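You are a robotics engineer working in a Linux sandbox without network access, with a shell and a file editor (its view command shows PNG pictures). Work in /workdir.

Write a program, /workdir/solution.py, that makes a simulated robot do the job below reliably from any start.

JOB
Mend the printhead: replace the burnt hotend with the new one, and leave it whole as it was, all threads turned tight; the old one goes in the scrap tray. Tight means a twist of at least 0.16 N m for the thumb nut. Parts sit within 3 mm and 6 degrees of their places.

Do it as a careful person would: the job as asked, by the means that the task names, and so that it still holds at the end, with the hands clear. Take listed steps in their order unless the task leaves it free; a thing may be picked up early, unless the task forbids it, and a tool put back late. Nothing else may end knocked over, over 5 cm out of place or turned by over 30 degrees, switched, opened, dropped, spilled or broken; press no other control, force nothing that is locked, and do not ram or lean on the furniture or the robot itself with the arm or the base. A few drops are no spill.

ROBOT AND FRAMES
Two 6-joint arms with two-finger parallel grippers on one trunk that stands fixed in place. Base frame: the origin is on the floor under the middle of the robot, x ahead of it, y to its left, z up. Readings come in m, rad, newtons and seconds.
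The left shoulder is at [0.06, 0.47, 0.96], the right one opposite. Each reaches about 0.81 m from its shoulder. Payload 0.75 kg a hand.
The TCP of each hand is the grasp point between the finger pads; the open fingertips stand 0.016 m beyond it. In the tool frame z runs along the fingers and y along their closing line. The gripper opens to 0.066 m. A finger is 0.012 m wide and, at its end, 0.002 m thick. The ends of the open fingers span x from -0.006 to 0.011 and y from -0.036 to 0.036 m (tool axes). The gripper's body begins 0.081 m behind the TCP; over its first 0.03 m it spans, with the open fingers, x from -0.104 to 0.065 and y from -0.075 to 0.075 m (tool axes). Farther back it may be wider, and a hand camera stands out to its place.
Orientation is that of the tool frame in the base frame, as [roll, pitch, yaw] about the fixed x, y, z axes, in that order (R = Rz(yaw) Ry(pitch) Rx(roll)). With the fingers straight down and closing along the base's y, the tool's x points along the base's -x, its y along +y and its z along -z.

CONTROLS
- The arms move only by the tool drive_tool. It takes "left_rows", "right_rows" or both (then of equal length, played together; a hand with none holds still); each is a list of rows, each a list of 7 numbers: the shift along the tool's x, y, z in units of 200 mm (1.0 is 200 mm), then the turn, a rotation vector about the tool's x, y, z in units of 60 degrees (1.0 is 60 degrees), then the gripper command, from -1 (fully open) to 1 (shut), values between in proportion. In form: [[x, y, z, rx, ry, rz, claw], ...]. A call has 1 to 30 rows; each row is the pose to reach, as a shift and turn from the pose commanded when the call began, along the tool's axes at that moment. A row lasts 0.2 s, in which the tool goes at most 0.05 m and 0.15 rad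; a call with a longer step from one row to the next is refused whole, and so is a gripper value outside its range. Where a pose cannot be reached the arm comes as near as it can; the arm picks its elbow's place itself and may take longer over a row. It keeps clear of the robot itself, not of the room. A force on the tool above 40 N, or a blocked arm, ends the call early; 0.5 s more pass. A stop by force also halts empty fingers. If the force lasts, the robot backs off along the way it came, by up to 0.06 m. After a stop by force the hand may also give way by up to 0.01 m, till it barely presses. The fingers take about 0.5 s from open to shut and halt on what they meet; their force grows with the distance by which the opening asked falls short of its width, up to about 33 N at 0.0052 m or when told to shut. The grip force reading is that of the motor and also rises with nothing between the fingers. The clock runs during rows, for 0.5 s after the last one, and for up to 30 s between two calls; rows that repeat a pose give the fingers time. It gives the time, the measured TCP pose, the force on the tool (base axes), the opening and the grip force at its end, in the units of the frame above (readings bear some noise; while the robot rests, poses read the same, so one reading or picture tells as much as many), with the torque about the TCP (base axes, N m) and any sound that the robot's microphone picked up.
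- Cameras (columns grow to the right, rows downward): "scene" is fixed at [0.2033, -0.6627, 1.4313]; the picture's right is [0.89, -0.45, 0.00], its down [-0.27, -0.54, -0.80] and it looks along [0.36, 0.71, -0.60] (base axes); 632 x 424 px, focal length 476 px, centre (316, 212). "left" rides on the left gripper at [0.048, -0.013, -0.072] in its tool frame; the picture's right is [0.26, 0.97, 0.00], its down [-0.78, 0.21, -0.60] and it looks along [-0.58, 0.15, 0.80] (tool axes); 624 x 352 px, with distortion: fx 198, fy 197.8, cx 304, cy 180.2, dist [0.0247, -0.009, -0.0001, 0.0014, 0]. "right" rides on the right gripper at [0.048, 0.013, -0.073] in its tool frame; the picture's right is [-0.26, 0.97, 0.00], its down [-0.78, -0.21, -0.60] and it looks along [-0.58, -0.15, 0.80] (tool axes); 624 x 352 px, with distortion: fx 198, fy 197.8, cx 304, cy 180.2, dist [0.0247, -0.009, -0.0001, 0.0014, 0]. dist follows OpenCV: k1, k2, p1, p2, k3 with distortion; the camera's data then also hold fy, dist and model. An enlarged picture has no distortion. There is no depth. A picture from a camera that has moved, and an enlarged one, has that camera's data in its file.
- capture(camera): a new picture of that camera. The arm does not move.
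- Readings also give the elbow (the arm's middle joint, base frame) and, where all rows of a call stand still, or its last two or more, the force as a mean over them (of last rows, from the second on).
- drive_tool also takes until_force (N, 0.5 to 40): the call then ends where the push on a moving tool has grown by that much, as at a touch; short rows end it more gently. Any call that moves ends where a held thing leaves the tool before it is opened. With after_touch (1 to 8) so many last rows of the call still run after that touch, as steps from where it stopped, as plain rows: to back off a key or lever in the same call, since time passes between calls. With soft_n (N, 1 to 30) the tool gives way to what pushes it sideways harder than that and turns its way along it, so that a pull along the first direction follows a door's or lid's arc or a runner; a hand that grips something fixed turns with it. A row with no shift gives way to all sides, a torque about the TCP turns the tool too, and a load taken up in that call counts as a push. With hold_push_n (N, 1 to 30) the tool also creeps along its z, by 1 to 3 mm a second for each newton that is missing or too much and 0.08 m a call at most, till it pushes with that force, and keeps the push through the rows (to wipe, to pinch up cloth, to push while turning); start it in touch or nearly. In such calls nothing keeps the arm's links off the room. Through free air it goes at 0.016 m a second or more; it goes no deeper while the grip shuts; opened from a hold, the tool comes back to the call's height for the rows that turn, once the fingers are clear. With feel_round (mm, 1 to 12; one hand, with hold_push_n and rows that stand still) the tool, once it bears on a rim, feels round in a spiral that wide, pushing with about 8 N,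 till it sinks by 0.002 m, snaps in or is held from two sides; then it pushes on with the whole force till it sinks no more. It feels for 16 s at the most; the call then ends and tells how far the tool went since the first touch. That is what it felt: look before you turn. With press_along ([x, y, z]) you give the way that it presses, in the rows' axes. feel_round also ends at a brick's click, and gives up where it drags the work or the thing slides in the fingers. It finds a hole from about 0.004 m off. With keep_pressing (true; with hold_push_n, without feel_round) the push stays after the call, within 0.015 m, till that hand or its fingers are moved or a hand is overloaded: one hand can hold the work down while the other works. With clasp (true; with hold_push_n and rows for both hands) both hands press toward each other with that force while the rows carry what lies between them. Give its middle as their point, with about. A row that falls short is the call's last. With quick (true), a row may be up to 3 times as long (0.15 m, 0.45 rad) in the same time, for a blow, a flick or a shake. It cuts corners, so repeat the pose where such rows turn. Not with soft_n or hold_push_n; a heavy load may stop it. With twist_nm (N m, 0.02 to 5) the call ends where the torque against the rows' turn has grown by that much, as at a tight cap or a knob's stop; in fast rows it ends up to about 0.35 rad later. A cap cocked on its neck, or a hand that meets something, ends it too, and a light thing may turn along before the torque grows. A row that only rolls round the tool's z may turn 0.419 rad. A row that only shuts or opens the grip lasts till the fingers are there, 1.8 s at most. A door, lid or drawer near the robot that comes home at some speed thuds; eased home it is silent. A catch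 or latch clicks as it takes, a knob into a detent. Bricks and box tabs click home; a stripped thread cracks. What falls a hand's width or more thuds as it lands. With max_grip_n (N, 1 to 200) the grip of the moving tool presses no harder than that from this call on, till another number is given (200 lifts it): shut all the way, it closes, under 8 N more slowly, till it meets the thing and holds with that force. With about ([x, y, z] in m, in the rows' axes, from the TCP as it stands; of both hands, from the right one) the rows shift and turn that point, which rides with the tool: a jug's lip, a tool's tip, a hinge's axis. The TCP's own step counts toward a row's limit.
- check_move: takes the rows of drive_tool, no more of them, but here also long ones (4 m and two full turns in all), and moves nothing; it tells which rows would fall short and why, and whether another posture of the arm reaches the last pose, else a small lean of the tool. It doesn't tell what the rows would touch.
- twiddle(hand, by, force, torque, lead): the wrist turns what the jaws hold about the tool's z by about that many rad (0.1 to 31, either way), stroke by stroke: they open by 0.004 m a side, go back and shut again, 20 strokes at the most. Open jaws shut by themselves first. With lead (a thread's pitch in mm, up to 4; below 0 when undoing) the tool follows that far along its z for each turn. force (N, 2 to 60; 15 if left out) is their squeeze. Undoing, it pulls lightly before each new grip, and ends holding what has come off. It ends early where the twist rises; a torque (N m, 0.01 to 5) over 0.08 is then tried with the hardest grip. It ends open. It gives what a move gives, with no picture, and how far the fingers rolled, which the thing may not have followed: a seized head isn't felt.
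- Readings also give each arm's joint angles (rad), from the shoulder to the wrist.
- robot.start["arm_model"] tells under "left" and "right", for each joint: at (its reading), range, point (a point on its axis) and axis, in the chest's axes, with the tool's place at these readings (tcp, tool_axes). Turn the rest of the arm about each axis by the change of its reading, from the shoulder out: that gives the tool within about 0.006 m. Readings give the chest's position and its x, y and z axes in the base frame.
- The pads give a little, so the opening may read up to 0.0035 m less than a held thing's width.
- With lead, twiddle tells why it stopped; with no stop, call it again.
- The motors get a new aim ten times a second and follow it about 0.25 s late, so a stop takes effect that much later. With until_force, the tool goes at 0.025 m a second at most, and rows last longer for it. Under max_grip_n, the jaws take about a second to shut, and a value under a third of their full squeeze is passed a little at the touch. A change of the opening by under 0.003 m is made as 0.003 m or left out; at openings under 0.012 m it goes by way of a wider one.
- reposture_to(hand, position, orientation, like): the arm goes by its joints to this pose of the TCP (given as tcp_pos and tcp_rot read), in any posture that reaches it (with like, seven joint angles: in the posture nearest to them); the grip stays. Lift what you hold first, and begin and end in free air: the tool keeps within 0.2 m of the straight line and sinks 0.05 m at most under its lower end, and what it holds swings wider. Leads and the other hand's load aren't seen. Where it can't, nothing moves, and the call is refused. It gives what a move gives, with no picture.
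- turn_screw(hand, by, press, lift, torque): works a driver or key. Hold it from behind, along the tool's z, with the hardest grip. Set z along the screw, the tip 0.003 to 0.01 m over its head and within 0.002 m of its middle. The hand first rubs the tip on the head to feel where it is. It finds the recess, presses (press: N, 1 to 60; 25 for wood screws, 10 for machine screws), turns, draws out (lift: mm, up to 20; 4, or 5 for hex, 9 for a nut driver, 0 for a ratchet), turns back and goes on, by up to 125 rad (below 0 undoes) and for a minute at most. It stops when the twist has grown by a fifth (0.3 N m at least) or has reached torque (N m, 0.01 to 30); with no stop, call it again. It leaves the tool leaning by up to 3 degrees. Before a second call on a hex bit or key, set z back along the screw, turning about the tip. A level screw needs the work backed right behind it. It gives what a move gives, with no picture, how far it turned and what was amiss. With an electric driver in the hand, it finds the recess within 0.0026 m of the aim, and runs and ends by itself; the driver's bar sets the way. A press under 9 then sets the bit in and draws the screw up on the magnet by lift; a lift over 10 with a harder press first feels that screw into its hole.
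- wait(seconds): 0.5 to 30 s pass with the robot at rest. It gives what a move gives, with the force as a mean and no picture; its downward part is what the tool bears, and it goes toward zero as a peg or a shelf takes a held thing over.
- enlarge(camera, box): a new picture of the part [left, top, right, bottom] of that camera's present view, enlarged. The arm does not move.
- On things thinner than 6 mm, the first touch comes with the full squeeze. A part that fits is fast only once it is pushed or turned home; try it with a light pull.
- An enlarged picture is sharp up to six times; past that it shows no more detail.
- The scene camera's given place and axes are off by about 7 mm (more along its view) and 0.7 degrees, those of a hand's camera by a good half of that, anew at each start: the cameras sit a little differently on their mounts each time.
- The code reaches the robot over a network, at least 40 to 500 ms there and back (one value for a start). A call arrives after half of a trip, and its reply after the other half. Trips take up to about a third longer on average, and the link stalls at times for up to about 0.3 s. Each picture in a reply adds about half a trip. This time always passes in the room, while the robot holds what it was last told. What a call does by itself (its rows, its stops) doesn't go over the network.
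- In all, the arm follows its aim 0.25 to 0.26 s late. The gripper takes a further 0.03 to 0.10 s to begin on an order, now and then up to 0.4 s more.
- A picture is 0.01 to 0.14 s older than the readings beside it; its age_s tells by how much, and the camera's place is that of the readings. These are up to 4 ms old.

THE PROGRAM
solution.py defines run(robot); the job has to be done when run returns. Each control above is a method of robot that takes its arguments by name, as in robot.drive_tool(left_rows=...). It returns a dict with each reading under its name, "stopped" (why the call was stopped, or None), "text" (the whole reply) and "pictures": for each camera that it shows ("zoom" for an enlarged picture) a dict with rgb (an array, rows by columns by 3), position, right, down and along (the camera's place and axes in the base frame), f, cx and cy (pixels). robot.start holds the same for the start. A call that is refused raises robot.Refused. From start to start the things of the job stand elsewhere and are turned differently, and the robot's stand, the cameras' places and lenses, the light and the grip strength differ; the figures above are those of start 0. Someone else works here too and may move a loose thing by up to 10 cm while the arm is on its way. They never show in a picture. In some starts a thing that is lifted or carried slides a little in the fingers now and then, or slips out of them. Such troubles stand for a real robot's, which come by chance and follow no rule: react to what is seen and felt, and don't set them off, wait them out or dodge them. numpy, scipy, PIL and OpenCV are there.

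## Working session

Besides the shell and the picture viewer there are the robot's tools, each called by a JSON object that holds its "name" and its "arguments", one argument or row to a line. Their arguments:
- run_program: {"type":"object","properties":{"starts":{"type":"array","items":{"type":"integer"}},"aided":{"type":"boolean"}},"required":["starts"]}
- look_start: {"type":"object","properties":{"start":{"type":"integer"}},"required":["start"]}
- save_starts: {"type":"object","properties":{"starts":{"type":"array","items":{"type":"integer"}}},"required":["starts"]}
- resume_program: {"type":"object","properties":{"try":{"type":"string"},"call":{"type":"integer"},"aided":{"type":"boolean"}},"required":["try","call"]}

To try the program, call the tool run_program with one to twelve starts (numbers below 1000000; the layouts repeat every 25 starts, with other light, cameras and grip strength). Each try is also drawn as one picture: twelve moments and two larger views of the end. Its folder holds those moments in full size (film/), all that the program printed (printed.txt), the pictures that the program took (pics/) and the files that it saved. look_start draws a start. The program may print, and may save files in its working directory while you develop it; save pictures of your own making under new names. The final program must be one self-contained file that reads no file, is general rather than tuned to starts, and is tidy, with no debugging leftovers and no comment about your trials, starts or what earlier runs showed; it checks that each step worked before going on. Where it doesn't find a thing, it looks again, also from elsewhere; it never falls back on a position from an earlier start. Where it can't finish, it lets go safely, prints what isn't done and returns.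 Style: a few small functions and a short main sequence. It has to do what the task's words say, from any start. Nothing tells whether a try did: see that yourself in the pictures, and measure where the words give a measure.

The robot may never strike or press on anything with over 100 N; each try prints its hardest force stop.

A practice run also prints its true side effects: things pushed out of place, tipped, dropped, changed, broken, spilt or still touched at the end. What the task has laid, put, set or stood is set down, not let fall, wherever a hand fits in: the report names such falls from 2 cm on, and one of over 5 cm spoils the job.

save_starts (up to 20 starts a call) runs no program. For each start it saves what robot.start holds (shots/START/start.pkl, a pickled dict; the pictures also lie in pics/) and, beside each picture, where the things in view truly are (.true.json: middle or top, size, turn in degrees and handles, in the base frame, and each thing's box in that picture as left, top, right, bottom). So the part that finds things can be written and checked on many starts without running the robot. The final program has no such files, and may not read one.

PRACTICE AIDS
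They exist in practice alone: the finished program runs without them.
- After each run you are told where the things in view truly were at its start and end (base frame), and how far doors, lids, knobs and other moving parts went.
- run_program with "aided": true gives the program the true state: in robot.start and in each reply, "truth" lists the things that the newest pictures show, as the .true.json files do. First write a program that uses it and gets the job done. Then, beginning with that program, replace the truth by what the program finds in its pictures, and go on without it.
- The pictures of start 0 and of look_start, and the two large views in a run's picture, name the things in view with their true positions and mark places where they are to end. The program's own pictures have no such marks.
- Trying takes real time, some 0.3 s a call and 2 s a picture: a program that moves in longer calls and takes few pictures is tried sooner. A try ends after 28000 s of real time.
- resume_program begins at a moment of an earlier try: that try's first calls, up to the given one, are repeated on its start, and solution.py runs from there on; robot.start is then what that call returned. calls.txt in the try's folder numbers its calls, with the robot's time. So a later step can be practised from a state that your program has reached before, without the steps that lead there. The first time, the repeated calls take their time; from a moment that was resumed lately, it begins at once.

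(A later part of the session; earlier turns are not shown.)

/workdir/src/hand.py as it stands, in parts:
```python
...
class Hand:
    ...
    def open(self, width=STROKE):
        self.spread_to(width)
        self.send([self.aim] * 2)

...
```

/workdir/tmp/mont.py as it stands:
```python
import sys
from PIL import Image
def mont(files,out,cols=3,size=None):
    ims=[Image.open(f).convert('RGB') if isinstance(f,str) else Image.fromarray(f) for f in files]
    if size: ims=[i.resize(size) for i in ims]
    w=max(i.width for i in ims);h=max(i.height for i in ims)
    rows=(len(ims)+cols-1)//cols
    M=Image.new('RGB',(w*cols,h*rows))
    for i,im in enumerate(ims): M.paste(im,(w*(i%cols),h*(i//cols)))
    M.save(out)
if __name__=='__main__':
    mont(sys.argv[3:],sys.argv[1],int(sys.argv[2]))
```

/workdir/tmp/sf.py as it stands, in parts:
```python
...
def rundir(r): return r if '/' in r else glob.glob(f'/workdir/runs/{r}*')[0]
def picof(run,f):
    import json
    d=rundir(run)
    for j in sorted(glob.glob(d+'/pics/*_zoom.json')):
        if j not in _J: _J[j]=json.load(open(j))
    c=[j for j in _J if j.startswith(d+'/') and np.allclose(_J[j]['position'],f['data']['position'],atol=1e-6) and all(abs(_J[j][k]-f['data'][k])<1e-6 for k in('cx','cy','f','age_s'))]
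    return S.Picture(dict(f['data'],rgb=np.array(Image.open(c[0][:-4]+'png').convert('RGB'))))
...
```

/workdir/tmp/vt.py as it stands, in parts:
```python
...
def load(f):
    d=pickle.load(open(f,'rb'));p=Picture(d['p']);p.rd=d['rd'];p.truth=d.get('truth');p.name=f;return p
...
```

{"name": "run_program", "arguments": {
  "starts": [13,1,8,19,15,4,23,10],
  "aided": true
}}

```text
start 13: the program ran to its end; ended at 308 s after 151 calls; force stops 0; side effects: none; picture: runs/017_start13/film.png
truly, at the start (base frame, m): print head stand middle [0.503, 0.291, 0.782], turned -90.0 degrees; new hotend middle [0.653, 0.046, 0.76], turned 91.0 degrees; clamp plate middle [0.503, 0.301, 0.788], turned -90.0 degrees; heat sink fan middle [0.503, 0.301, 0.799], turned -90.0 degrees; fan guard middle [0.503, 0.301, 0.811], turned -90.0 degrees; air duct middle [0.503, 0.34, 0.776], turned -90.0 degrees; thumb nut middle [0.523, 0.281, 0.821], turned -90.0 degrees; thumb nut middle [0.483, 0.321, 0.821], turned -90.0 degrees; scrap tray top [0.646, -0.336, 0.752], turned -91.0 degrees; print head board middle [0.58, -0.14, 0.744], turned -91.0 degrees
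truly, at the end (base frame, m): print head stand middle [0.502, 0.291, 0.782], turned -89.0 degrees; new hotend middle [0.653, 0.046, 0.76], turned 91.0 degrees; clamp plate middle [0.615, 0.334, 0.744], turned -90.0 degrees; heat sink fan middle [0.563, 0.422, 0.747], turned -89.0 degrees; fan guard middle [0.444, 0.485, 0.744], turned -89.0 degrees; air duct middle [0.443, 0.184, 0.755], turned -90.0 degrees; thumb nut middle [0.431, 0.422, 0.746], turned -54.0 degrees; thumb nut middle [0.488, 0.422, 0.746], turned -57.0 degrees; burnt hotend middle [0.502, 0.308, 0.772], turned 94.0 degrees; scrap tray top [0.646, -0.336, 0.752], turned -91.0 degrees; scrap tray middle [0.646, -0.336, 0.763], turned -91.0 degrees; print head board middle [0.58, -0.14, 0.744], turned -91.0 degrees; print head leaflet middle [0.862, -0.15, 0.873], turned -90.0 degrees
.746], -57.0, 0)
== checkpoint nuts call 85 time 209.4
  match 87 stand 0.96 [ 0.24  0.2  -0.46] [-0.02  0.   -0.  ] f=346
open 0.0536
  match 96 stand 0.92 [-0.23 -0.06 -0.01] [ 0.01 -0.01  0.07] f=341
rose 22.849489031133817
    stand at [502.13 296.29 782.48] -88.9 | true ([0.503, 0.291, 0.782], -90.0, 0)
  load 97 fan guard 0.78 [ 1.22  0.02 -0.18] [-0.23  0.09 -0.08] open 0.0535
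  load 99 fan guard 0.75 [-0.1   0.04  0.17] [-0.08 -0.19  0.04] open 0.0535
  match 103 fan guard 0.82 [-0.51  0.29 -0.8 ] [0.03 0.12 0.01] f=558
    fan guard at [442.39 489.93 743.99] -88.7 | true ([0.444, 0.485, 0.744], -89.0, 0)
== checkpoint guard call 103 time 236.7
  match 105 stand 0.94 [ 0.3  -0.25  0.51] [-0.12 -0.11 -0.1 ] f=328
open 0.0495
  match 111 stand 0.91 [ 0.05 -0.14  0.32] [ 0.01 -0.05  0.17] f=346
rose 39.767061025119844
    stand at [501.76 296.26 782.49] -88.8 | true ([0.503, 0.291, 0.782], -90.0, 0)
  load 112 fan 0.96 [ 0.91  0.01 -0.08] [-0.14  0.12  0.02] open 0.0495
  load 114 fan 0.99 [-0.04  0.03  0.05] [ 0.06 -0.14  0.1 ] open 0.0495
  match 118 fan 1.00 [-0.61  0.51 -1.08] [0.02 0.13 0.08] f=581
    fan at [560.67 427.87 747.49] -88.5 | true ([0.563, 0.422, 0.747], -89.0, 0)
== checkpoint fan call 118 time 258.6
  match 120 stand 0.94 [ 0.52 -0.28  0.66] [-0.09 -0.17 -0.11] f=310
open 0.0537
  match 129 stand 0.88 [-0.19  0.04  0.09] [0.01 0.04 0.03] f=341
rose 47.23977180278194
    stand at [501.59 296.21 782.5 ] -88.9 | true ([0.503, 0.291, 0.782], -90.0, 0)
  load 130 clamp plate 1.00 [ 0.81 -0.05 -0.14] [ 0.01 -0.18  0.08] open 0.0537
  load 132 clamp plate 1.00 [-0.05  0.07  0.13] [ 0.02 -0.07  0.03] open 0.0537
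  match 136 clamp plate 0.98 [-0.9   0.76 -0.64] [0.04 0.11 0.07] f=545
    clamp plate at [613.08 339.87 744.  ] -89.0 | true ([0.615, 0.334, 0.744], -90.0, 0)
== checkpoint plate call 136 time 285.0
  match 138 stand 0.94 [ 0.32 -0.28  0.1 ] [-0.07  0.05 -0.09] f=378
  # 142 drive_tool None ['heard: pop']
open 0.0517
  match 144 stand 0.90 [-0.42  0.06  0.  ] [0.03 0.07 0.19] f=380
rose 29.868686564859193
    stand at [501.75 295.98 782.5 ] -88.9 | true ([0.502, 0.291, 0.782], -89.0, 0)
  load 145 air duct 0.71 [ 0.53 -0.1  -0.13] [-0.02  0.75 -0.24] open 0.0517
  load 147 air duct 0.81 [1.01 0.07 0.75] [ 0.04  1.81 -0.09] open 0.0517
  match 151 air duct 0.89 [-0.62  1.71  0.88] [-0.02 -0.01 -0.22] f=820
    air duct at [442.39 185.43 755.51] -89.1 | true ([0.443, 0.184, 0.755], -90.0, 0)
== checkpoint duct call 151 time 307.6

start 1: the program crashed; ended at 128 s after 50 calls; force stops 0; side effects: none; picture: runs/017_start1/film.png
truly, at the start (base frame, m): print head stand middle [0.561, 0.337, 0.782], turned -92.0 degrees; new hotend middle [0.663, 0.066, 0.76], turned 89.0 degrees; clamp plate middle [0.562, 0.347, 0.788], turned -92.0 degrees; heat sink fan middle [0.562, 0.347, 0.799], turned -92.0 degrees; fan guard middle [0.562, 0.347, 0.811], turned -92.0 degrees; air duct middle [0.563, 0.386, 0.776], turned -92.0 degrees; thumb nut middle [0.581, 0.326, 0.821], turned -92.0 degrees; thumb nut middle [0.542, 0.368, 0.821], turned -92.0 degrees; scrap tray top [0.644, -0.316, 0.752], turned -93.0 degrees; print head board middle [0.584, -0.118, 0.744], turned -93.0 degrees
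truly, at the end (base frame, m): print head stand middle [0.561, 0.337, 0.782], turned -92.0 degrees; new hotend middle [0.663, 0.066, 0.76], turned 89.0 degrees; clamp plate middle [0.562, 0.347, 0.788], turned -92.0 degrees; heat sink fan middle [0.562, 0.347, 0.799], turned -92.0 degrees; fan guard middle [0.562, 0.347, 0.811], turned -92.0 degrees; air duct middle [0.563, 0.386, 0.776], turned -92.0 degrees; thumb nut middle [0.437, 0.371, 0.746], turned -103.0 degrees; thumb nut middle [0.542, 0.368, 0.821], turned -92.0 degrees; scrap tray top [0.644, -0.316, 0.752], turned -93.0 degrees; scrap tray middle [0.644, -0.316, 0.763], turned -93.0 degrees; print head board middle [0.584, -0.118, 0.744], turned -93.0 degrees; print head leaflet middle [0.862, -0.15, 0.873], turned -90.0 degrees
cal True 0.9999999999999994
cal True 0.9999999999999996
  survey 7 stand [array([546., 284., 796.]), array([572., 287., 796.])]
  match 8 stand 0.91 [-0.03 -0.1   2.18] [-2.79  0.38  0.  ] f=319
    stand at [560.95 345.15 782.5 ] -91.8 | true ([0.561, 0.337, 0.782], -92.0, 0)
  match 10 stand 0.95 [0.02 0.65 0.38] [ 0.12  0.18 -0.23] f=395
  match 12 stand 0.99 [0.42 0.49 0.3 ] [-0.21  0.   -0.05] f=413
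    stand at [562.68 345.59 782.5 ] -91.7 | true ([0.561, 0.337, 0.782], -92.0, 0)
[[ 753.  138.]
 [ 752.  143.]
 [ 748.  148.]
 [ 745.  149.]
 [ 740.  151.]
 [ 734.  152.]
 [ 706.  154.]
 [ 586.  160.]
 [ 535.  162.]
 [ 481.  164.]
 [ 466.  165.]
 [ 460.  164.]
 [ 459.  163.]
 [ 457.  163.]
 [ 455.  160.]
 [ 454.  158.]
 [ 453.  156.]
 [ 452.  134.]
 [ 447.   46.]
 [ 441.  -95.]
 [ 440. -116.]
 [ 439. -129.]
 [ 440. -132.]
 [ 441. -133.]
 [ 732. -300.]
 [ 733. -298.]
 [ 737. -250.]
 [ 738. -228.]
 [ 749.   32.]]
== checkpoint ready call 20 time 41.1
  match 22 stand 0.96 [ 0.05  0.84 -0.56] [-0.01 -0.05 -0.17] f=297
  match 43 stand 0.88 [-0.66  0.16 -0.18] [-0.01  0.08 -0.2 ] f=343
  load 44 thumb nut 0.71 [ 2.86 -0.09 -0.87] [-0.12 -0.24 -0.08] open 0.0224
  load 46 thumb nut 0.66 [0. 0. 0.] [0. 0. 0.] open 0.0224
  match 50 thumb nut 0.72 [-0.58  1.44  0.98] [-0.02 -0.12  0.25] f=898
  match 50 thumb nut 0.72 [-0.57  1.43  0.99] [-0.03 -0.13  0.36] f=898
  match 50 thumb nut 0.73 [-0.56  1.42  1.01] [-0.03 -0.16  0.4 ] f=898
Traceback (most recent call last):
  File "solution.py", line 1074, in run
    try: main(spy)
         ~~~~^^^^^
  File "solution.py", line 1142, in main
    park(bench, L); report(robot, bench, nut)
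    ~~~~^^^^^^^^^^
  File "solution.py", line 969, in park
    set_down(bench, hand, bench.free_place(hand, stand[:2, 3], [yaw]))
    ~~~~~~~~^^^^^^^^^^^^^^^^^^^^^^^^^^^^^^^^^^^^^^^^^^^^^^^^^^^^^^^^^^
  File "solution.py", line 963, in set_down
    bench.look(hand, thing)
    ~~~~~~~~~~^^^^^^^^^^^^^
  File "solution.py", line 830, in look
    raise Trouble(f'the {thing.name} is not where it was')
<run_path>.Trouble: the thumb nut is not where it was

start 8: the program crashed; ended at 125 s after 50 calls; force stops 0; side effects: none; picture: runs/017_start8/film.png
truly, at the start (base frame, m): print head stand middle [0.579, 0.365, 0.782], turned -66.0 degrees; new hotend middle [0.644, 0.031, 0.76], turned 94.0 degrees; clamp plate middle [0.575, 0.374, 0.788], turned -66.0 degrees; heat sink fan middle [0.575, 0.374, 0.799], turned -66.0 degrees; fan guard middle [0.575, 0.374, 0.811], turned -66.0 degrees; air duct middle [0.559, 0.41, 0.776], turned -66.0 degrees; thumb nut middle [0.601, 0.364, 0.821], turned -66.0 degrees; thumb nut middle [0.548, 0.384, 0.821], turned -66.0 degrees; burnt hotend middle [0.572, 0.381, 0.772], turned 137.0 degrees; scrap tray top [0.656, -0.351, 0.752], turned -88.0 degrees; print head board middle [0.58, -0.158, 0.744], turned -88.0 degrees
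truly, at the end (base frame, m): print head stand middle [0.579, 0.365, 0.782], turned -66.0 degrees; new hotend middle [0.644, 0.031, 0.76], turned 94.0 degrees; clamp plate middle [0.575, 0.374, 0.788], turned -66.0 degrees; heat sink fan middle [0.575, 0.374, 0.799], turned -66.0 degrees; fan guard middle [0.575, 0.374, 0.811], turned -66.0 degrees; air duct middle [0.559, 0.41, 0.776], turned -66.0 degrees; thumb nut middle [0.444, 0.361, 0.746], turned -32.0 degrees; thumb nut middle [0.549, 0.384, 0.821], turned -66.0 degrees; scrap tray top [0.656, -0.351, 0.752], turned -88.0 degrees; scrap tray middle [0.656, -0.351, 0.763], turned -88.0 degrees; print head board middle [0.58, -0.158, 0.744], turned -88.0 degrees; print head leaflet middle [0.862, -0.15, 0.873], turned -90.0 degrees
cal True 1.0
cal True 0.9999999999999996
  survey 7 stand [array([580., 329., 796.]), array([605., 340., 796.])]
  match 8 stand 0.96 [-0.01 -0.04 -1.34] [1.71 0.83 0.01] f=300
    stand at [581.59 359.84 782.5 ] -65.7 | true ([0.579, 0.365, 0.782], -66.0, 0)
  match 10 stand 0.96 [-0.69  0.1   0.98] [-0.05  0.29 -0.17] f=382
  match 12 stand 0.97 [ 1.12 -0.32  0.4 ] [-0.29  0.07  0.12] f=401
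    stand at [583.78 360.04 782.5 ] -65.7 | true ([0.579, 0.365, 0.782], -66.0, 0)
[[ 734. -249.]
 [ 733. -239.]
 [ 733. -219.]
 [ 729.  -50.]
 [ 724.   84.]
 [ 723.   96.]
 [ 722.  101.]
 [ 720.  104.]
 [ 718.  107.]
 [ 713.  109.]
 [ 698.  110.]
 [ 552.  106.]
 [ 533.  105.]
 [ 489.  104.]
 [ 486.  104.]
 [ 436.  102.]
 [ 433.  101.]
 [ 431.  100.]
 [ 429.   98.]
 [ 427.   93.]
 [ 427.   90.]
 [ 427.   78.]
 [ 428.   28.]
 [ 432. -110.]
 [ 433. -137.]
 [ 433. -144.]
 [ 434. -147.]
 [ 436. -150.]
 [ 731. -254.]
 [ 732. -251.]]
== checkpoint ready call 18 time 34.6
  match 20 stand 0.94 [ 0.35  1.07 -0.46] [ 0.09 -0.13 -0.16] f=293
  match 43 stand 0.92 [-0.04  0.1  -0.13] [-0.05  0.04 -0.23] f=290
  load 44 thumb nut 0.72 [ 0.48 -0.13 -1.39] [-0.23 -0.44 -0.04] open 0.0224
  load 46 thumb nut 0.64 [0. 0. 0.] [0. 0. 0.] open 0.0224
  match 50 thumb nut 0.74 [1.14 0.69 1.65] [-0.07 -0.26  0.1 ] f=892
  match 50 thumb nut 0.74 [1.15 0.69 1.65] [-0.07 -0.27  0.06] f=892
  match 50 thumb nut 0.74 [1.15 0.68 1.66] [-0.07 -0.28  0.05] f=892
Traceback (most recent call last):
  File "solution.py", line 1074, in run
    try: main(spy)
         ~~~~^^^^^
  File "solution.py", line 1142, in main
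    park(bench, L); report(robot, bench, nut)
    ~~~~^^^^^^^^^^
  File "solution.py", line 969, in park
    set_down(bench, hand, bench.free_place(hand, stand[:2, 3], [yaw]))
    ~~~~~~~~^^^^^^^^^^^^^^^^^^^^^^^^^^^^^^^^^^^^^^^^^^^^^^^^^^^^^^^^^^
  File "solution.py", line 963, in set_down
    bench.look(hand, thing)
    ~~~~~~~~~~^^^^^^^^^^^^^
  File "solution.py", line 830, in look
    raise Trouble(f'the {thing.name} is not where it was')
<run_path>.Trouble: the thumb nut is not where it was

start 19: the program ran to its end; ended at 309 s after 146 calls; force stops 0; side effects: none; picture: runs/017_start19/film.png
truly, at the start (base frame, m): print head stand middle [0.57, 0.381, 0.782], turned -130.0 degrees; new hotend middle [0.644, 0.048, 0.76], turned 93.0 degrees; clamp plate middle [0.577, 0.389, 0.788], turned -130.0 degrees; heat sink fan middle [0.577, 0.389, 0.799], turned -130.0 degrees; fan guard middle [0.577, 0.389, 0.811], turned -130.0 degrees; air duct middle [0.602, 0.419, 0.776], turned -130.0 degrees; thumb nut middle [0.579, 0.361, 0.821], turned -130.0 degrees; thumb nut middle [0.574, 0.417, 0.821], turned -130.0 degrees; scrap tray top [0.654, -0.334, 0.752], turned -89.0 degrees; print head board middle [0.579, -0.141, 0.744], turned -89.0 degrees
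truly, at the end (base frame, m): print head stand middle [0.568, 0.382, 0.782], turned -128.0 degrees; new hotend middle [0.644, 0.048, 0.76], turned 93.0 degrees; clamp plate middle [0.504, 0.257, 0.744], turned -130.0 degrees; heat sink fan middle [0.438, 0.324, 0.747], turned -129.0 degrees; fan guard middle [0.503, 0.486, 0.744], turned -129.0 degrees; air duct middle [0.562, 0.517, 0.755], turned -128.0 degrees; thumb nut middle [0.458, 0.44, 0.746], turned -159.0 degrees; thumb nut middle [0.438, 0.391, 0.746], turned 124.0 degrees; burnt hotend middle [0.579, 0.395, 0.772], turned 50.0 degrees; scrap tray top [0.654, -0.334, 0.752], turned -89.0 degrees; scrap tray middle [0.654, -0.334, 0.763], turned -89.0 degrees; print head board middle [0.579, -0.141, 0.744], turned -89.0 degrees; print head leaflet middle [0.852, -0.108, 0.873], turned -89.0 degrees; drop off tray middle [0.958, 0.47, 0.77], turned -90.0 degrees
= checkpoint nuts call 84 time 218.2
  match 86 stand 0.95 [ 0.11  0.76 -0.85] [ 0.01  0.08 -0.02] f=344
open 0.0536
  match 92 stand 0.91 [ 0.03 -0.06  0.05] [-0.02 -0.06  0.28] f=346
rose 22.08440758939645
    stand at [567.87 376.47 782.49] -130.0 | true ([0.57, 0.381, 0.782], -130.0, 0)
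  load 93 fan guard 0.80 [ 0.01  0.02 -0.48] [ 0.13  0.09 -0.07] open 0.0536
  load 95 fan guard 0.77 [-0.09  0.02  0.61] [-0.11 -0.13 -0.  ] open 0.0536
  match 99 fan guard 0.85 [-0.53  0.33 -0.27] [0.03 0.02 0.11] f=541
    fan guard at [502.13 482.43 744.  ] -129.8 | true ([0.503, 0.486, 0.744], -129.0, 0)
== checkpoint guard call 99 time 240.7
  match 101 stand 0.90 [ 0.07  0.18 -0.25] [-0.16 -0.03 -0.07] f=337
open 0.0496
  match 106 stand 0.87 [ 0.01 -0.02  0.2 ] [ 0.02 -0.01  0.08] f=353
rose 38.35753023233002
    stand at [567.86 376.43 782.49] -130.0 | true ([0.57, 0.381, 0.782], -130.0, 0)
  load 107 fan 0.98 [-0.19  0.03 -0.35] [-0.16  0.05 -0.09] open 0.0496
  load 109 fan 1.00 [-0.01  0.03 -0.01] [-0.05 -0.06 -0.  ] open 0.0496
  match 113 fan 1.00 [-0.32  1.01 -0.17] [ 0.03  0.07 -0.04] f=572
    fan at [436.84 319.69 747.5 ] -129.9 | true ([0.438, 0.324, 0.747], -129.0, 0)
== checkpoint fan call 113 time 260.4
  match 115 stand 0.93 [ 0.27 -0.08  0.01] [-0.06 -0.01 -0.09] f=303
open 0.0536
  match 122 stand 0.89 [ 0.13 -0.05  0.12] [ 0.02  0.01 -0.03] f=344
rose 46.30552160368517
    stand at [568.15 376.12 782.49] -130.1 | true ([0.57, 0.381, 0.782], -130.0, 0)
  load 123 clamp plate 0.99 [-0.09  0.01 -0.09] [-0.18  0.17  0.27] open 0.0536
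  load 125 clamp plate 1.00 [-0.05  0.03  0.06] [-0.01 -0.08  0.04] open 0.0536
  match 129 clamp plate 0.98 [-0.39  0.54 -0.73] [0.05 0.1  0.02] f=533
    clamp plate at [501.56 251.21 744.  ] -130.4 | true ([0.504, 0.257, 0.744], -130.0, 0)
== checkpoint plate call 129 time 283.8
  match 131 stand 0.94 [ 0.12 -0.22  0.02] [ 0.05  0.12 -0.17] f=380
open 0.0517
  # 138 drive_tool None ['heard: pop']
  match 139 stand 0.82 [-1.38  1.52 -0.12] [0.07 0.24 1.09] f=384
rose 28.369497790779576
    stand at [568.46 376.21 782.49] -129.4 | true ([0.568, 0.382, 0.782], -128.0, 0)
  load 140 air duct 0.88 [-0.41 -0.16  0.23] [ 0.32 -1.07 -0.62] open 0.0517
  load 142 air duct 0.84 [ 0.01 -0.04 -0.01] [ 0.1   0.1  -0.03] open 0.0517
  match 146 air duct 0.88 [-0.44  0.37 -0.19] [ 0.02 -0.03  0.01] f=840
    air duct at [562.31 511.68 755.5 ] -128.7 | true ([0.562, 0.517, 0.755], -128.0, 0)
== checkpoint duct call 146 time 309.2

start 15: the program crashed; ended at 199 s after 81 calls; force stops 0; side effects: none; picture: runs/017_start15/film.png
truly, at the start (base frame, m): print head stand middle [0.483, 0.403, 0.782], turned -55.0 degrees; new hotend middle [0.648, 0.037, 0.76], turned 92.0 degrees; clamp plate middle [0.478, 0.411, 0.788], turned -55.0 degrees; heat sink fan middle [0.478, 0.411, 0.799], turned -55.0 degrees; fan guard middle [0.478, 0.411, 0.811], turned -55.0 degrees; air duct middle [0.455, 0.443, 0.776], turned -55.0 degrees; thumb nut middle [0.505, 0.406, 0.821], turned -55.0 degrees; thumb nut middle [0.45, 0.416, 0.821], turned -55.0 degrees; burnt hotend middle [0.474, 0.417, 0.772], turned 150.0 degrees; scrap tray top [0.648, -0.345, 0.752], turned -90.0 degrees; print head board middle [0.578, -0.15, 0.744], turned -90.0 degrees
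truly, at the end (base frame, m): print head stand middle [0.484, 0.404, 0.782], turned -56.0 degrees; new hotend middle [0.648, 0.037, 0.76], turned 92.0 degrees; clamp plate middle [0.478, 0.412, 0.788], turned -56.0 degrees; heat sink fan middle [0.478, 0.412, 0.799], turned -56.0 degrees; fan guard middle [0.478, 0.412, 0.811], turned -56.0 degrees; air duct middle [0.456, 0.444, 0.776], turned -56.0 degrees; thumb nut middle [0.417, 0.522, 0.746], turned -41.0 degrees; thumb nut middle [0.415, 0.305, 0.746], turned -22.0 degrees; scrap tray top [0.648, -0.345, 0.752], turned -90.0 degrees; scrap tray middle [0.648, -0.345, 0.763], turned -90.0 degrees; print head board middle [0.578, -0.15, 0.744], turned -90.0 degrees; print head leaflet middle [0.856, -0.124, 0.873], turned -89.0 degrees
, 0)
[[ 731.   88.]
 [ 730.  109.]
 [ 729.  114.]
 [ 727.  117.]
 [ 725.  117.]
 [ 722.  118.]
 [ 714.  121.]
 [ 700.  121.]
 [ 686.  121.]
 [ 568.  123.]
 [ 546.  123.]
 [ 506.  123.]
 [ 469.  123.]
 [ 460.  123.]
 [ 451.  123.]
 [ 448.  123.]
 [ 445.  123.]
 [ 443.  122.]
 [ 441.  122.]
 [ 438.  120.]
 [ 436.  114.]
 [ 435.  113.]
 [ 435.  110.]
 [ 435.  104.]
 [ 435.  101.]
 [ 434.   50.]
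 [ 434.   -2.]
 [ 433. -107.]
 [ 433. -114.]
 [ 434. -121.]
 [ 434. -124.]
 [ 435. -125.]
 [ 436. -127.]
 [ 441. -130.]
 [ 725. -303.]
 [ 726. -301.]
 [ 727. -268.]
 [ 730.   -6.]]
== checkpoint ready call 18 time 33.0
  match 20 stand 0.90 [ 0.44  0.59 -0.58] [ 0.03 -0.1  -0.11] f=301
  match 44 stand 0.93 [ 0.28  0.39 -0.05] [-0.07  0.07 -0.13] f=283
  load 45 thumb nut 0.69 [0. 0. 0.] [0. 0. 0.] open 0.0224
  load 47 thumb nut 0.63 [0. 0. 0.] [0. 0. 0.] open 0.0224
  match 51 thumb nut 0.74 [ 1.78 -0.48  0.99] [ 0.04 -0.21 -0.24] f=892
  match 51 thumb nut 0.73 [ 1.78 -0.48  0.99] [ 0.04 -0.2  -0.34] f=892
  match 51 thumb nut 0.76 [ 1.75 -0.47  0.94] [ 0.04 -0.18  2.54] f=892
    thumb nut at [418.45 525.12 746.51] -83.4 | true ([0.417, 0.522, 0.746], -41.0, 0)
  match 53 stand 0.96 [-0.58 -0.25 -0.5 ] [-0.   0.2  0. ] f=399
  match 74 stand 0.97 [-0.36  0.26 -0.06] [-0.01  0.11 -0.12] f=395
  load 75 thumb nut 0.66 [0. 0. 0.] [0. 0. 0.] open 0.0224
  load 77 thumb nut 0.56 [0. 0. 0.] [0. 0. 0.] open 0.0224
  match 81 thumb nut 0.69 [0.66 1.19 0.76] [-0.04 -0.1   0.17] f=892
  match 81 thumb nut 0.70 [0.66 1.19 0.76] [-0.04 -0.1   0.1 ] f=892
  match 81 thumb nut 0.72 [0.65 1.2  0.72] [-0.04 -0.09  0.21] f=892
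Traceback (most recent call last):
  File "solution.py", line 1074, in run
    try: main(spy)
         ~~~~^^^^^
  File "solution.py", line 1142, in main
    park(bench, L); report(robot, bench, nut)
    ~~~~^^^^^^^^^^
  File "solution.py", line 969, in park
    set_down(bench, hand, bench.free_place(hand, stand[:2, 3], [yaw]))
    ~~~~~~~~^^^^^^^^^^^^^^^^^^^^^^^^^^^^^^^^^^^^^^^^^^^^^^^^^^^^^^^^^^
  File "solution.py", line 963, in set_down
    bench.look(hand, thing)
    ~~~~~~~~~~^^^^^^^^^^^^^
  File "solution.py", line 830, in look
    raise Trouble(f'the {thing.name} is not where it was')
<run_path>.Trouble: the thumb nut is not where it was

start 4: the program ran to its end; ended at 341 s after 146 calls; force stops 0; side effects: none; picture: runs/017_start4/film.png
truly, at the start (base frame, m): print head stand middle [0.461, 0.282, 0.782], turned -81.0 degrees; new hotend middle [0.649, 0.051, 0.76], turned 93.0 degrees; clamp plate middle [0.459, 0.291, 0.788], turned -81.0 degrees; heat sink fan middle [0.459, 0.291, 0.799], turned -81.0 degrees; fan guard middle [0.459, 0.291, 0.811], turned -81.0 degrees; air duct middle [0.454, 0.33, 0.776], turned -81.0 degrees; thumb nut middle [0.482, 0.275, 0.821], turned -81.0 degrees; thumb nut middle [0.437, 0.308, 0.821], turned -81.0 degrees; scrap tray top [0.655, -0.331, 0.752], turned -89.0 degrees; print head board middle [0.582, -0.137, 0.744], turned -89.0 degrees
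truly, at the end (base frame, m): print head stand middle [0.459, 0.282, 0.782], turned -81.0 degrees; new hotend middle [0.649, 0.051, 0.76], turned 93.0 degrees; clamp plate middle [0.546, 0.422, 0.744], turned -82.0 degrees; heat sink fan middle [0.432, 0.468, 0.747], turned -81.0 degrees; fan guard middle [0.567, 0.342, 0.744], turned -81.0 degrees; air duct middle [0.566, 0.274, 0.755], turned -81.0 degrees; thumb nut middle [0.415, 0.407, 0.746], turned -47.0 degrees; thumb nut middle [0.472, 0.417, 0.746], turned -47.0 degrees; burnt hotend middle [0.456, 0.298, 0.772], turned 102.0 degrees; scrap tray top [0.655, -0.331, 0.752], turned -89.0 degrees; scrap tray middle [0.655, -0.331, 0.763], turned -89.0 degrees; print head board middle [0.582, -0.137, 0.744], turned -89.0 degrees; print head leaflet middle [0.855, -0.108, 0.873], turned -90.0 degrees
.746], -47.0, 0)
== checkpoint nuts call 82 time 228.0
  match 84 stand 0.96 [-0.29  0.97 -0.88] [ 0.06  0.07 -0.02] f=342
open 0.0536
  match 91 stand 0.93 [-0.49 -0.21  0.25] [ 0.01 -0.08  0.2 ] f=341
rose 24.283824912845198
    stand at [465.99 279.52 782.47] -81.9 | true ([0.461, 0.281, 0.782], -82.0, 0)
  load 92 fan guard 0.86 [ 0.27 -0.    0.11] [ 0.   -0.02 -0.24] open 0.0536
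  load 94 fan guard 0.84 [-0.04  0.01  0.07] [ 0.03 -0.07  0.01] open 0.0536
  match 98 fan guard 0.84 [-1.02  0.48 -1.13] [ 0.08  0.17 -0.06] f=558
    fan guard at [572.47 340.3  744.  ] -81.6 | true ([0.567, 0.342, 0.744], -81.0, 0)
== checkpoint guard call 98 time 255.5
  match 100 stand 0.94 [ 0.49 -0.3   0.29] [-0.1  -0.18 -0.08] f=326
open 0.0497
  match 105 stand 0.93 [-0.08 -0.02  0.33] [ 0.01 -0.05  0.27] f=346
rose 41.796866408266744
    stand at [465.63 279.52 782.47] -81.6 | true ([0.461, 0.282, 0.782], -82.0, 0)
  load 106 fan 0.98 [ 0.41  0.01 -0.12] [-0.26  0.16 -0.38] open 0.0497
  load 108 fan 0.99 [-0.04  0.07  0.09] [-0.14 -0.13  0.03] open 0.0497
  match 112 fan 1.00 [-1.28  0.25 -0.2 ] [ 0.01  0.09 -0.07] f=606
    fan at [438.74 467.19 747.5 ] -81.1 | true ([0.432, 0.468, 0.747], -81.0, 0)
== checkpoint fan call 112 time 279.8
  match 114 stand 0.94 [ 0.45 -0.25 -0.1 ] [-0.09 -0.14 -0.07] f=298
open 0.0536
  match 121 stand 0.91 [-0.32  0.14  0.32] [0.02 0.03 0.06] f=339
rose 49.13364103588669
    stand at [465.61 279.5  782.47] -81.6 | true ([0.46, 0.282, 0.782], -82.0, 0)
  load 122 clamp plate 1.00 [ 0.25  0.   -0.13] [-0.19  0.1   0.03] open 0.0536
  load 124 clamp plate 0.99 [-0.04  0.02  0.08] [-0.04 -0.09  0.01] open 0.0536
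  match 128 clamp plate 1.00 [-1.21  0.14 -0.7 ] [0.02 0.13 0.01] f=566
    clamp plate at [552.7  420.99 744.  ] -81.7 | true ([0.546, 0.422, 0.744], -82.0, 0)
== checkpoint plate call 128 time 308.0
  match 130 stand 0.95 [0.59 0.27 0.05] [-0.12  0.06 -0.01] f=372
open 0.0518
  # 138 drive_tool None ['heard: pop']
  match 139 stand 0.95 [-1.25 -0.03  0.11] [0.01 0.19 0.74] f=376
rose 28.397367153993656
    stand at [465.81 279.52 782.47] -81.2 | true ([0.459, 0.282, 0.782], -81.0, 0)
  load 140 air duct 0.75 [ 0.86 -0.16 -0.  ] [ 0.13  0.91 -0.45] open 0.0518
  load 142 air duct 0.75 [0.15 0.01 0.14] [-0.05  0.44 -0.12] open 0.0518
  match 146 air duct 0.87 [-1.17  0.31 -0.89] [ 0.07  0.11 -0.09] f=827
    air duct at [571.96 272.37 755.5 ] -80.9 | true ([0.566, 0.274, 0.755], -81.0, 0)
== checkpoint duct call 146 time 340.1

start 23: the program crashed; ended at 132 s after 54 calls; force stops 0; side effects: none; picture: runs/017_start23/film.png
truly, at the start (base frame, m): print head stand middle [0.575, 0.448, 0.782], turned -119.0 degrees; new hotend middle [0.643, 0.069, 0.76], turned 93.0 degrees; clamp plate middle [0.579, 0.456, 0.788], turned -119.0 degrees; heat sink fan middle [0.579, 0.456, 0.799], turned -119.0 degrees; fan guard middle [0.579, 0.456, 0.811], turned -119.0 degrees; air duct middle [0.598, 0.49, 0.776], turned -119.0 degrees; thumb nut middle [0.587, 0.429, 0.821], turned -119.0 degrees; thumb nut middle [0.572, 0.484, 0.821], turned -119.0 degrees; scrap tray top [0.647, -0.313, 0.752], turned -89.0 degrees; print head board middle [0.575, -0.119, 0.744], turned -89.0 degrees
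truly, at the end (base frame, m): print head stand middle [0.575, 0.448, 0.782], turned -119.0 degrees; new hotend middle [0.643, 0.069, 0.76], turned 93.0 degrees; clamp plate middle [0.579, 0.456, 0.788], turned -119.0 degrees; heat sink fan middle [0.579, 0.456, 0.799], turned -119.0 degrees; fan guard middle [0.579, 0.456, 0.811], turned -119.0 degrees; air duct middle [0.599, 0.49, 0.776], turned -119.0 degrees; thumb nut middle [0.452, 0.482, 0.746], turned -148.0 degrees; thumb nut middle [0.572, 0.484, 0.821], turned -119.0 degrees; scrap tray top [0.647, -0.313, 0.752], turned -89.0 degrees; scrap tray middle [0.647, -0.313, 0.763], turned -89.0 degrees; print head board middle [0.575, -0.119, 0.744], turned -89.0 degrees; print head leaflet middle [0.844, -0.137, 0.873], turned -91.0 degrees
cal True 0.9999999999999996
cal True 0.989790587777515
  survey 7 stand [array([548., 413., 796.]), array([571., 400., 796.])]
  match 8 stand 0.94 [-0.03  0.03 -1.3 ] [-1.24 -1.13  0.02] f=323
    stand at [570.51 450.55 782.5 ] -118.6 | true ([0.575, 0.448, 0.782], -119.0, 0)
  match 10 stand 0.95 [-0.08 -0.39  1.45] [ 0.02 -0.18 -0.11] f=491
  match 12 stand 0.98 [-1.33  1.01  0.12] [-0.04  0.15 -0.16] f=416
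    stand at [570.09 450.74 782.5 ] -118.3 | true ([0.575, 0.448, 0.782], -119.0, 0)
[[ 734. -251.]
 [ 734. -241.]
 [ 734. -231.]
 [ 726.   20.]
 [ 721.  138.]
 [ 720.  143.]
 [ 719.  148.]
 [ 717.  150.]
 [ 707.  153.]
 [ 705.  154.]
 [ 677.  154.]
 [ 664.  153.]
 [ 528.  150.]
 [ 501.  150.]
 [ 483.  149.]
 [ 437.  148.]
 [ 432.  147.]
 [ 428.  146.]
 [ 424.  142.]
 [ 423.  141.]
 [ 423.  140.]
 [ 423.  137.]
 [ 423.  134.]
 [ 423.  127.]
 [ 423.  119.]
 [ 424.   82.]
 [ 424.   52.]
 [ 427.  -57.]
 [ 428.  -85.]
 [ 429.  -99.]
 [ 429. -106.]
 [ 431. -108.]
 [ 733. -253.]]
== checkpoint ready call 20 time 40.0
  match 22 stand 0.94 [-0.88 -0.02 -0.32] [-0.08  0.05 -0.12] f=302
  match 47 stand 0.87 [-0.83 -1.63  0.58] [-0.08  0.12 -0.24] f=376
  load 48 thumb nut 0.68 [0. 0. 0.] [0. 0. 0.] open 0.0224
  load 50 thumb nut 0.67 [0. 0. 0.] [0. 0. 0.] open 0.0224
  match 54 thumb nut 0.69 [-1.35 -0.92  0.81] [ 0.02 -0.1  -0.12] f=892
  match 54 thumb nut 0.72 [-1.35 -0.93  0.8 ] [ 0.02 -0.12  0.17] f=892
  match 54 thumb nut 0.70 [-1.34 -0.92  0.81] [ 0.01 -0.16  0.76] f=892
Traceback (most recent call last):
  File "solution.py", line 1074, in run
    try: main(spy)
         ~~~~^^^^^
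  File "solution.py", line 1142, in main
    park(bench, L); report(robot, bench, nut)
    ~~~~^^^^^^^^^^
  File "solution.py", line 969, in park
    set_down(bench, hand, bench.free_place(hand, stand[:2, 3], [yaw]))
    ~~~~~~~~^^^^^^^^^^^^^^^^^^^^^^^^^^^^^^^^^^^^^^^^^^^^^^^^^^^^^^^^^^
  File "solution.py", line 963, in set_down
    bench.look(hand, thing)
    ~~~~~~~~~~^^^^^^^^^^^^^
  File "solution.py", line 830, in look
    raise Trouble(f'the {thing.name} is not where it was')
<run_path>.Trouble: the thumb nut is not where it was

start 10: the program crashed; ended at 135 s after 57 calls; force stops 0; side effects: none; picture: runs/017_start10/film.png
truly, at the start (base frame, m): print head stand middle [0.533, 0.273, 0.782], turned -91.0 degrees; new hotend middle [0.643, 0.034, 0.76], turned 93.0 degrees; clamp plate middle [0.533, 0.283, 0.788], turned -91.0 degrees; heat sink fan middle [0.533, 0.283, 0.799], turned -91.0 degrees; fan guard middle [0.533, 0.283, 0.811], turned -91.0 degrees; air duct middle [0.534, 0.322, 0.776], turned -91.0 degrees; thumb nut middle [0.552, 0.263, 0.821], turned -91.0 degrees; thumb nut middle [0.513, 0.304, 0.821], turned -91.0 degrees; scrap tray top [0.652, -0.348, 0.752], turned -89.0 degrees; print head board middle [0.577, -0.155, 0.744], turned -89.0 degrees
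truly, at the end (base frame, m): print head stand middle [0.533, 0.273, 0.782], turned -91.0 degrees; new hotend middle [0.643, 0.034, 0.76], turned 93.0 degrees; clamp plate middle [0.533, 0.283, 0.788], turned -91.0 degrees; heat sink fan middle [0.533, 0.283, 0.799], turned -91.0 degrees; fan guard middle [0.533, 0.283, 0.811], turned -91.0 degrees; air duct middle [0.534, 0.322, 0.776], turned -91.0 degrees; thumb nut middle [0.413, 0.365, 0.746], turned -143.0 degrees; thumb nut middle [0.514, 0.304, 0.821], turned -91.0 degrees; scrap tray top [0.652, -0.348, 0.752], turned -89.0 degrees; scrap tray middle [0.652, -0.348, 0.763], turned -89.0 degrees; print head board middle [0.577, -0.155, 0.744], turned -89.0 degrees; print head leaflet middle [0.859, -0.118, 0.873], turned -89.0 degrees
cal True 1.0
cal True 0.9999999999999996
  survey 7 stand [array([516., 231., 796.]), array([542., 231., 796.])]
  match 8 stand 0.93 [ 0.03 -0.13 -0.23] [-0.24  0.52 -0.01] f=339
    stand at [533.26 274.89 782.5 ] -91.9 | true ([0.533, 0.273, 0.782], -91.0, 0)
  match 10 stand 0.96 [0.73 1.56 1.03] [ 0.26  0.14 -0.05] f=399
  match 12 stand 0.99 [-0.2   0.88 -0.2 ] [0.26 0.3  0.06] f=413
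    stand at [536.23 273.79 782.5 ] -91.1 | true ([0.533, 0.273, 0.782], -91.0, 0)
[[ 735. -297.]
 [ 734. -256.]
 [ 730.  -43.]
 [ 726.   89.]
 [ 725.  108.]
 [ 724.  113.]
 [ 722.  116.]
 [ 717.  118.]
 [ 712.  119.]
 [ 709.  120.]
 [ 707.  121.]
 [ 561.  117.]
 [ 523.  116.]
 [ 487.  115.]
 [ 452.  114.]
 [ 450.  114.]
 [ 447.  114.]
 [ 445.  114.]
 [ 439.  114.]
 [ 437.  113.]
 [ 436.  113.]
 [ 434.  112.]
 [ 431.  109.]
 [ 430.  108.]
 [ 430.  107.]
 [ 428.  103.]
 [ 428.  100.]
 [ 428.   97.]
 [ 428.   89.]
 [ 428.   81.]
 [ 429.   28.]
 [ 431.  -38.]
 [ 433. -111.]
 [ 433. -118.]
 [ 435. -120.]
 [ 436. -121.]
 [ 438. -124.]
 [ 439. -125.]
 [ 445. -129.]
 [ 731. -328.]
 [ 733. -323.]
 [ 734. -321.]]
== checkpoint ready call 20 time 36.1
  match 22 stand 0.96 [ 0.34  1.05 -0.69] [ 0.07 -0.   -0.08] f=300
  match 50 stand 0.95 [-0.89  0.24 -0.09] [-0.12  0.31  0.08] f=311
  load 51 thumb nut 0.72 [ 0.48 -0.08 -1.12] [ 0.03 -0.62 -0.01] open 0.0226
  load 53 thumb nut 0.64 [0. 0. 0.] [0. 0. 0.] open 0.0226
  match 57 thumb nut 0.75 [0.88 0.27 1.76] [-0.07 -0.28  0.  ] f=892
  match 57 thumb nut 0.74 [0.88 0.27 1.74] [-0.07 -0.28 -0.38] f=892
  match 57 thumb nut 0.73 [0.88 0.27 1.77] [-0.08 -0.29  0.05] f=892
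Traceback (most recent call last):
  File "solution.py", line 1074, in run
    try: main(spy)
         ~~~~^^^^^
  File "solution.py", line 1142, in main
    park(bench, L); report(robot, bench, nut)
    ~~~~^^^^^^^^^^
  File "solution.py", line 969, in park
    set_down(bench, hand, bench.free_place(hand, stand[:2, 3], [yaw]))
    ~~~~~~~~^^^^^^^^^^^^^^^^^^^^^^^^^^^^^^^^^^^^^^^^^^^^^^^^^^^^^^^^^^
  File "solution.py", line 963, in set_down
    bench.look(hand, thing)
    ~~~~~~~~~~^^^^^^^^^^^^^
  File "solution.py", line 830, in look
    raise Trouble(f'the {thing.name} is not where it was')
<run_path>.Trouble: the thumb nut is not where it was
```

```bash
cd /workdir; cat >> tmp/sf.py <<'EOF'
def shots(run): return pickle.load(open(rundir(run)+'/shots.pkl','rb'))
EOF
python3 - <<'EOF'
import sys; sys.path.insert(0,'tmp')
from sf import *
ims=[]
for r in ('017_start13','017_start4'):
    for s in shots(r):
        ims.append(picof(r,s).rgb); print(r,s['tag'],s['call'])
mont(ims,'tmp/a.png',3)
EOF
```

```text
017_start13 right 3
017_start13 mat 14
017_start13 new 16
017_start13 new 18
017_start13 new 20
017_start4 right 3
017_start4 mat 14
017_start4 new 16
017_start4 new 18
017_start4 new 20
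```

View /workdir/tmp/a.png

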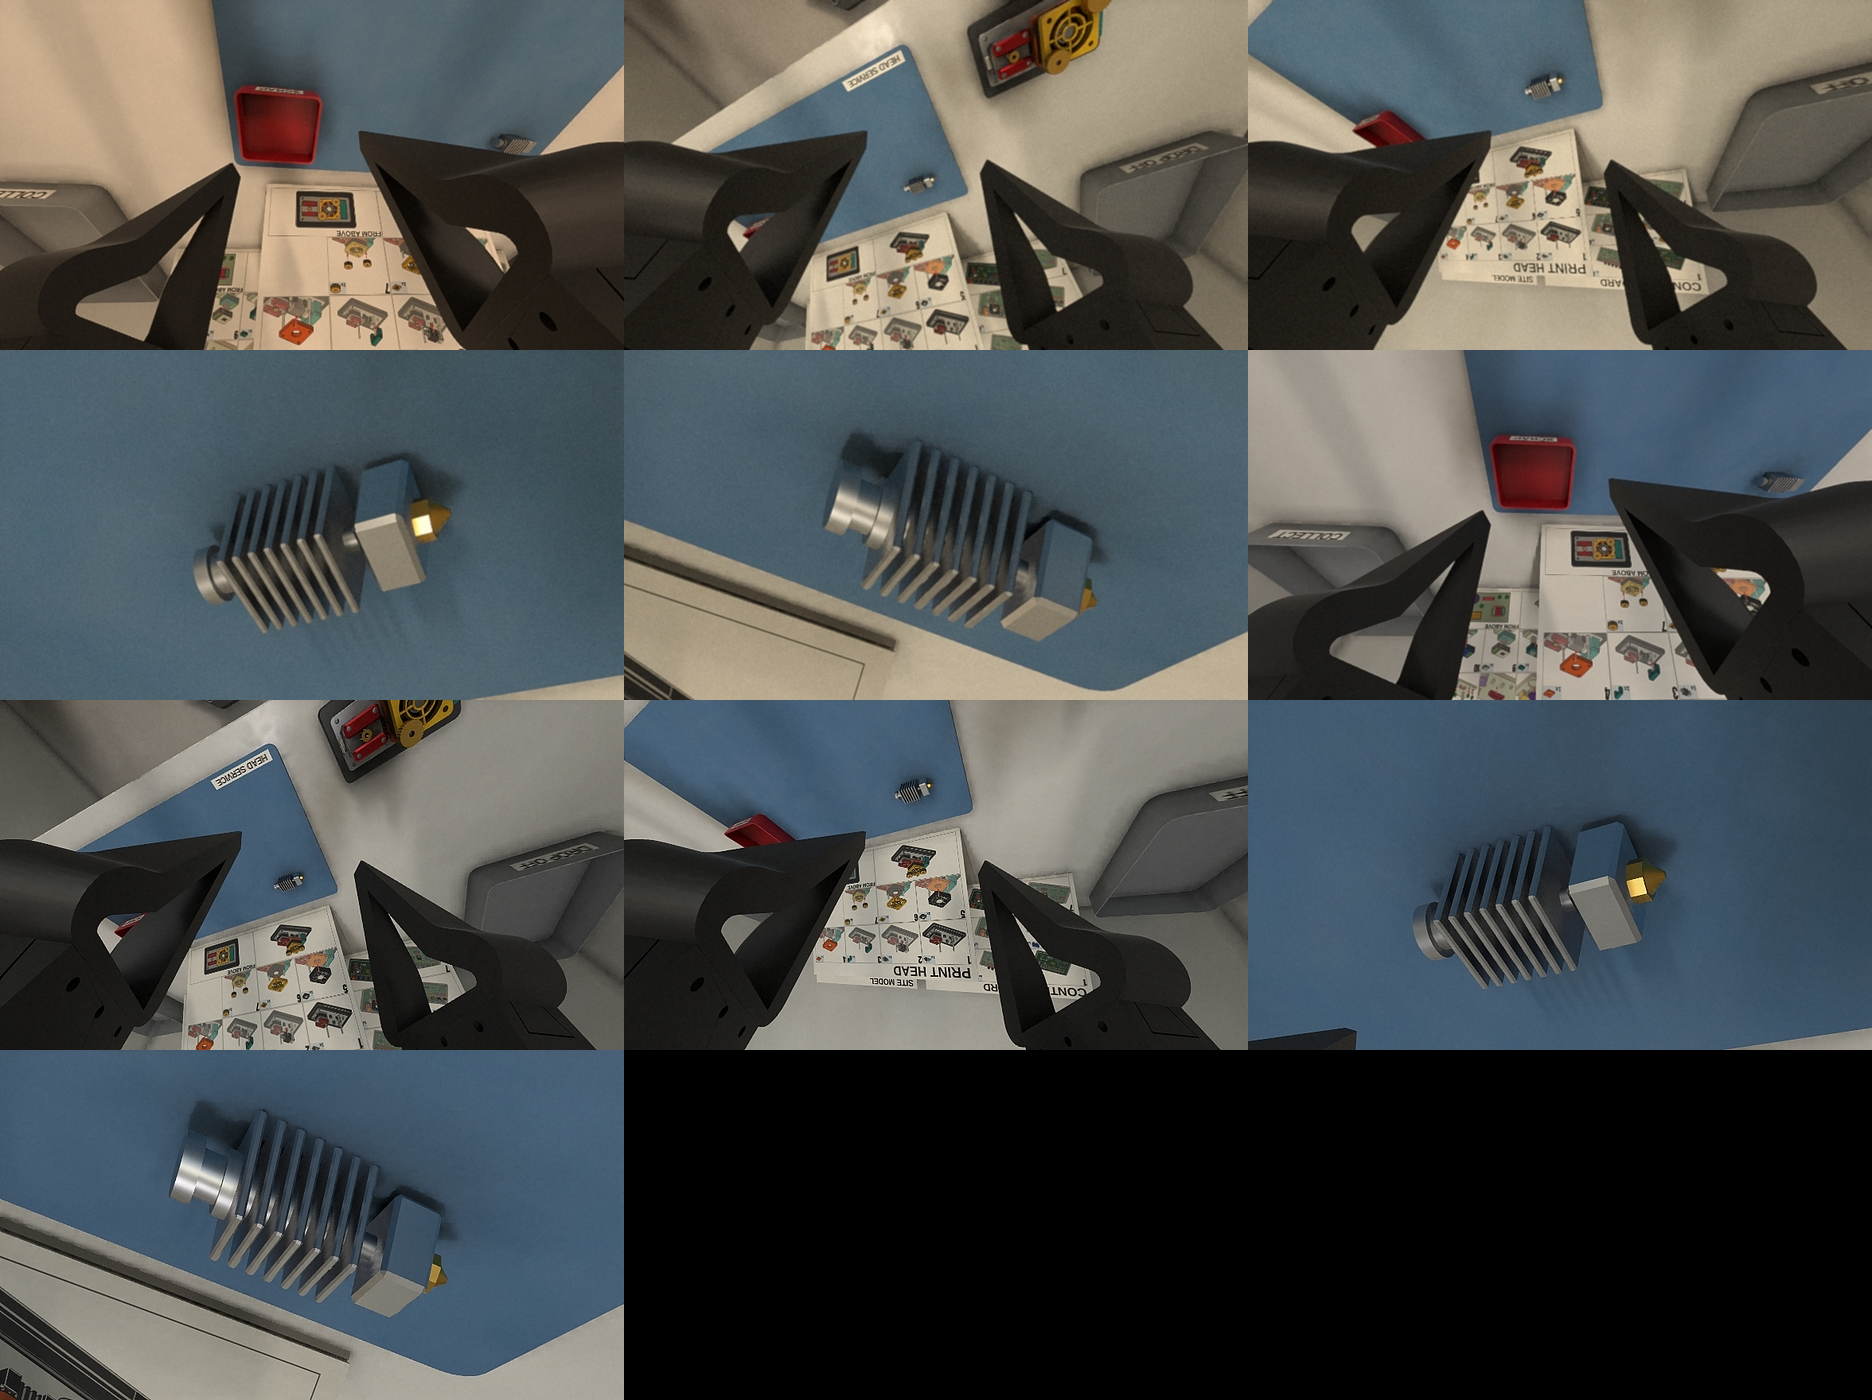

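```bash
cd /workdir; python3 tmp/sf.py 017_start13 3 96 97 103 111 112 118 129 130 136 138 144 145 -p
```

```text
(no output)
```

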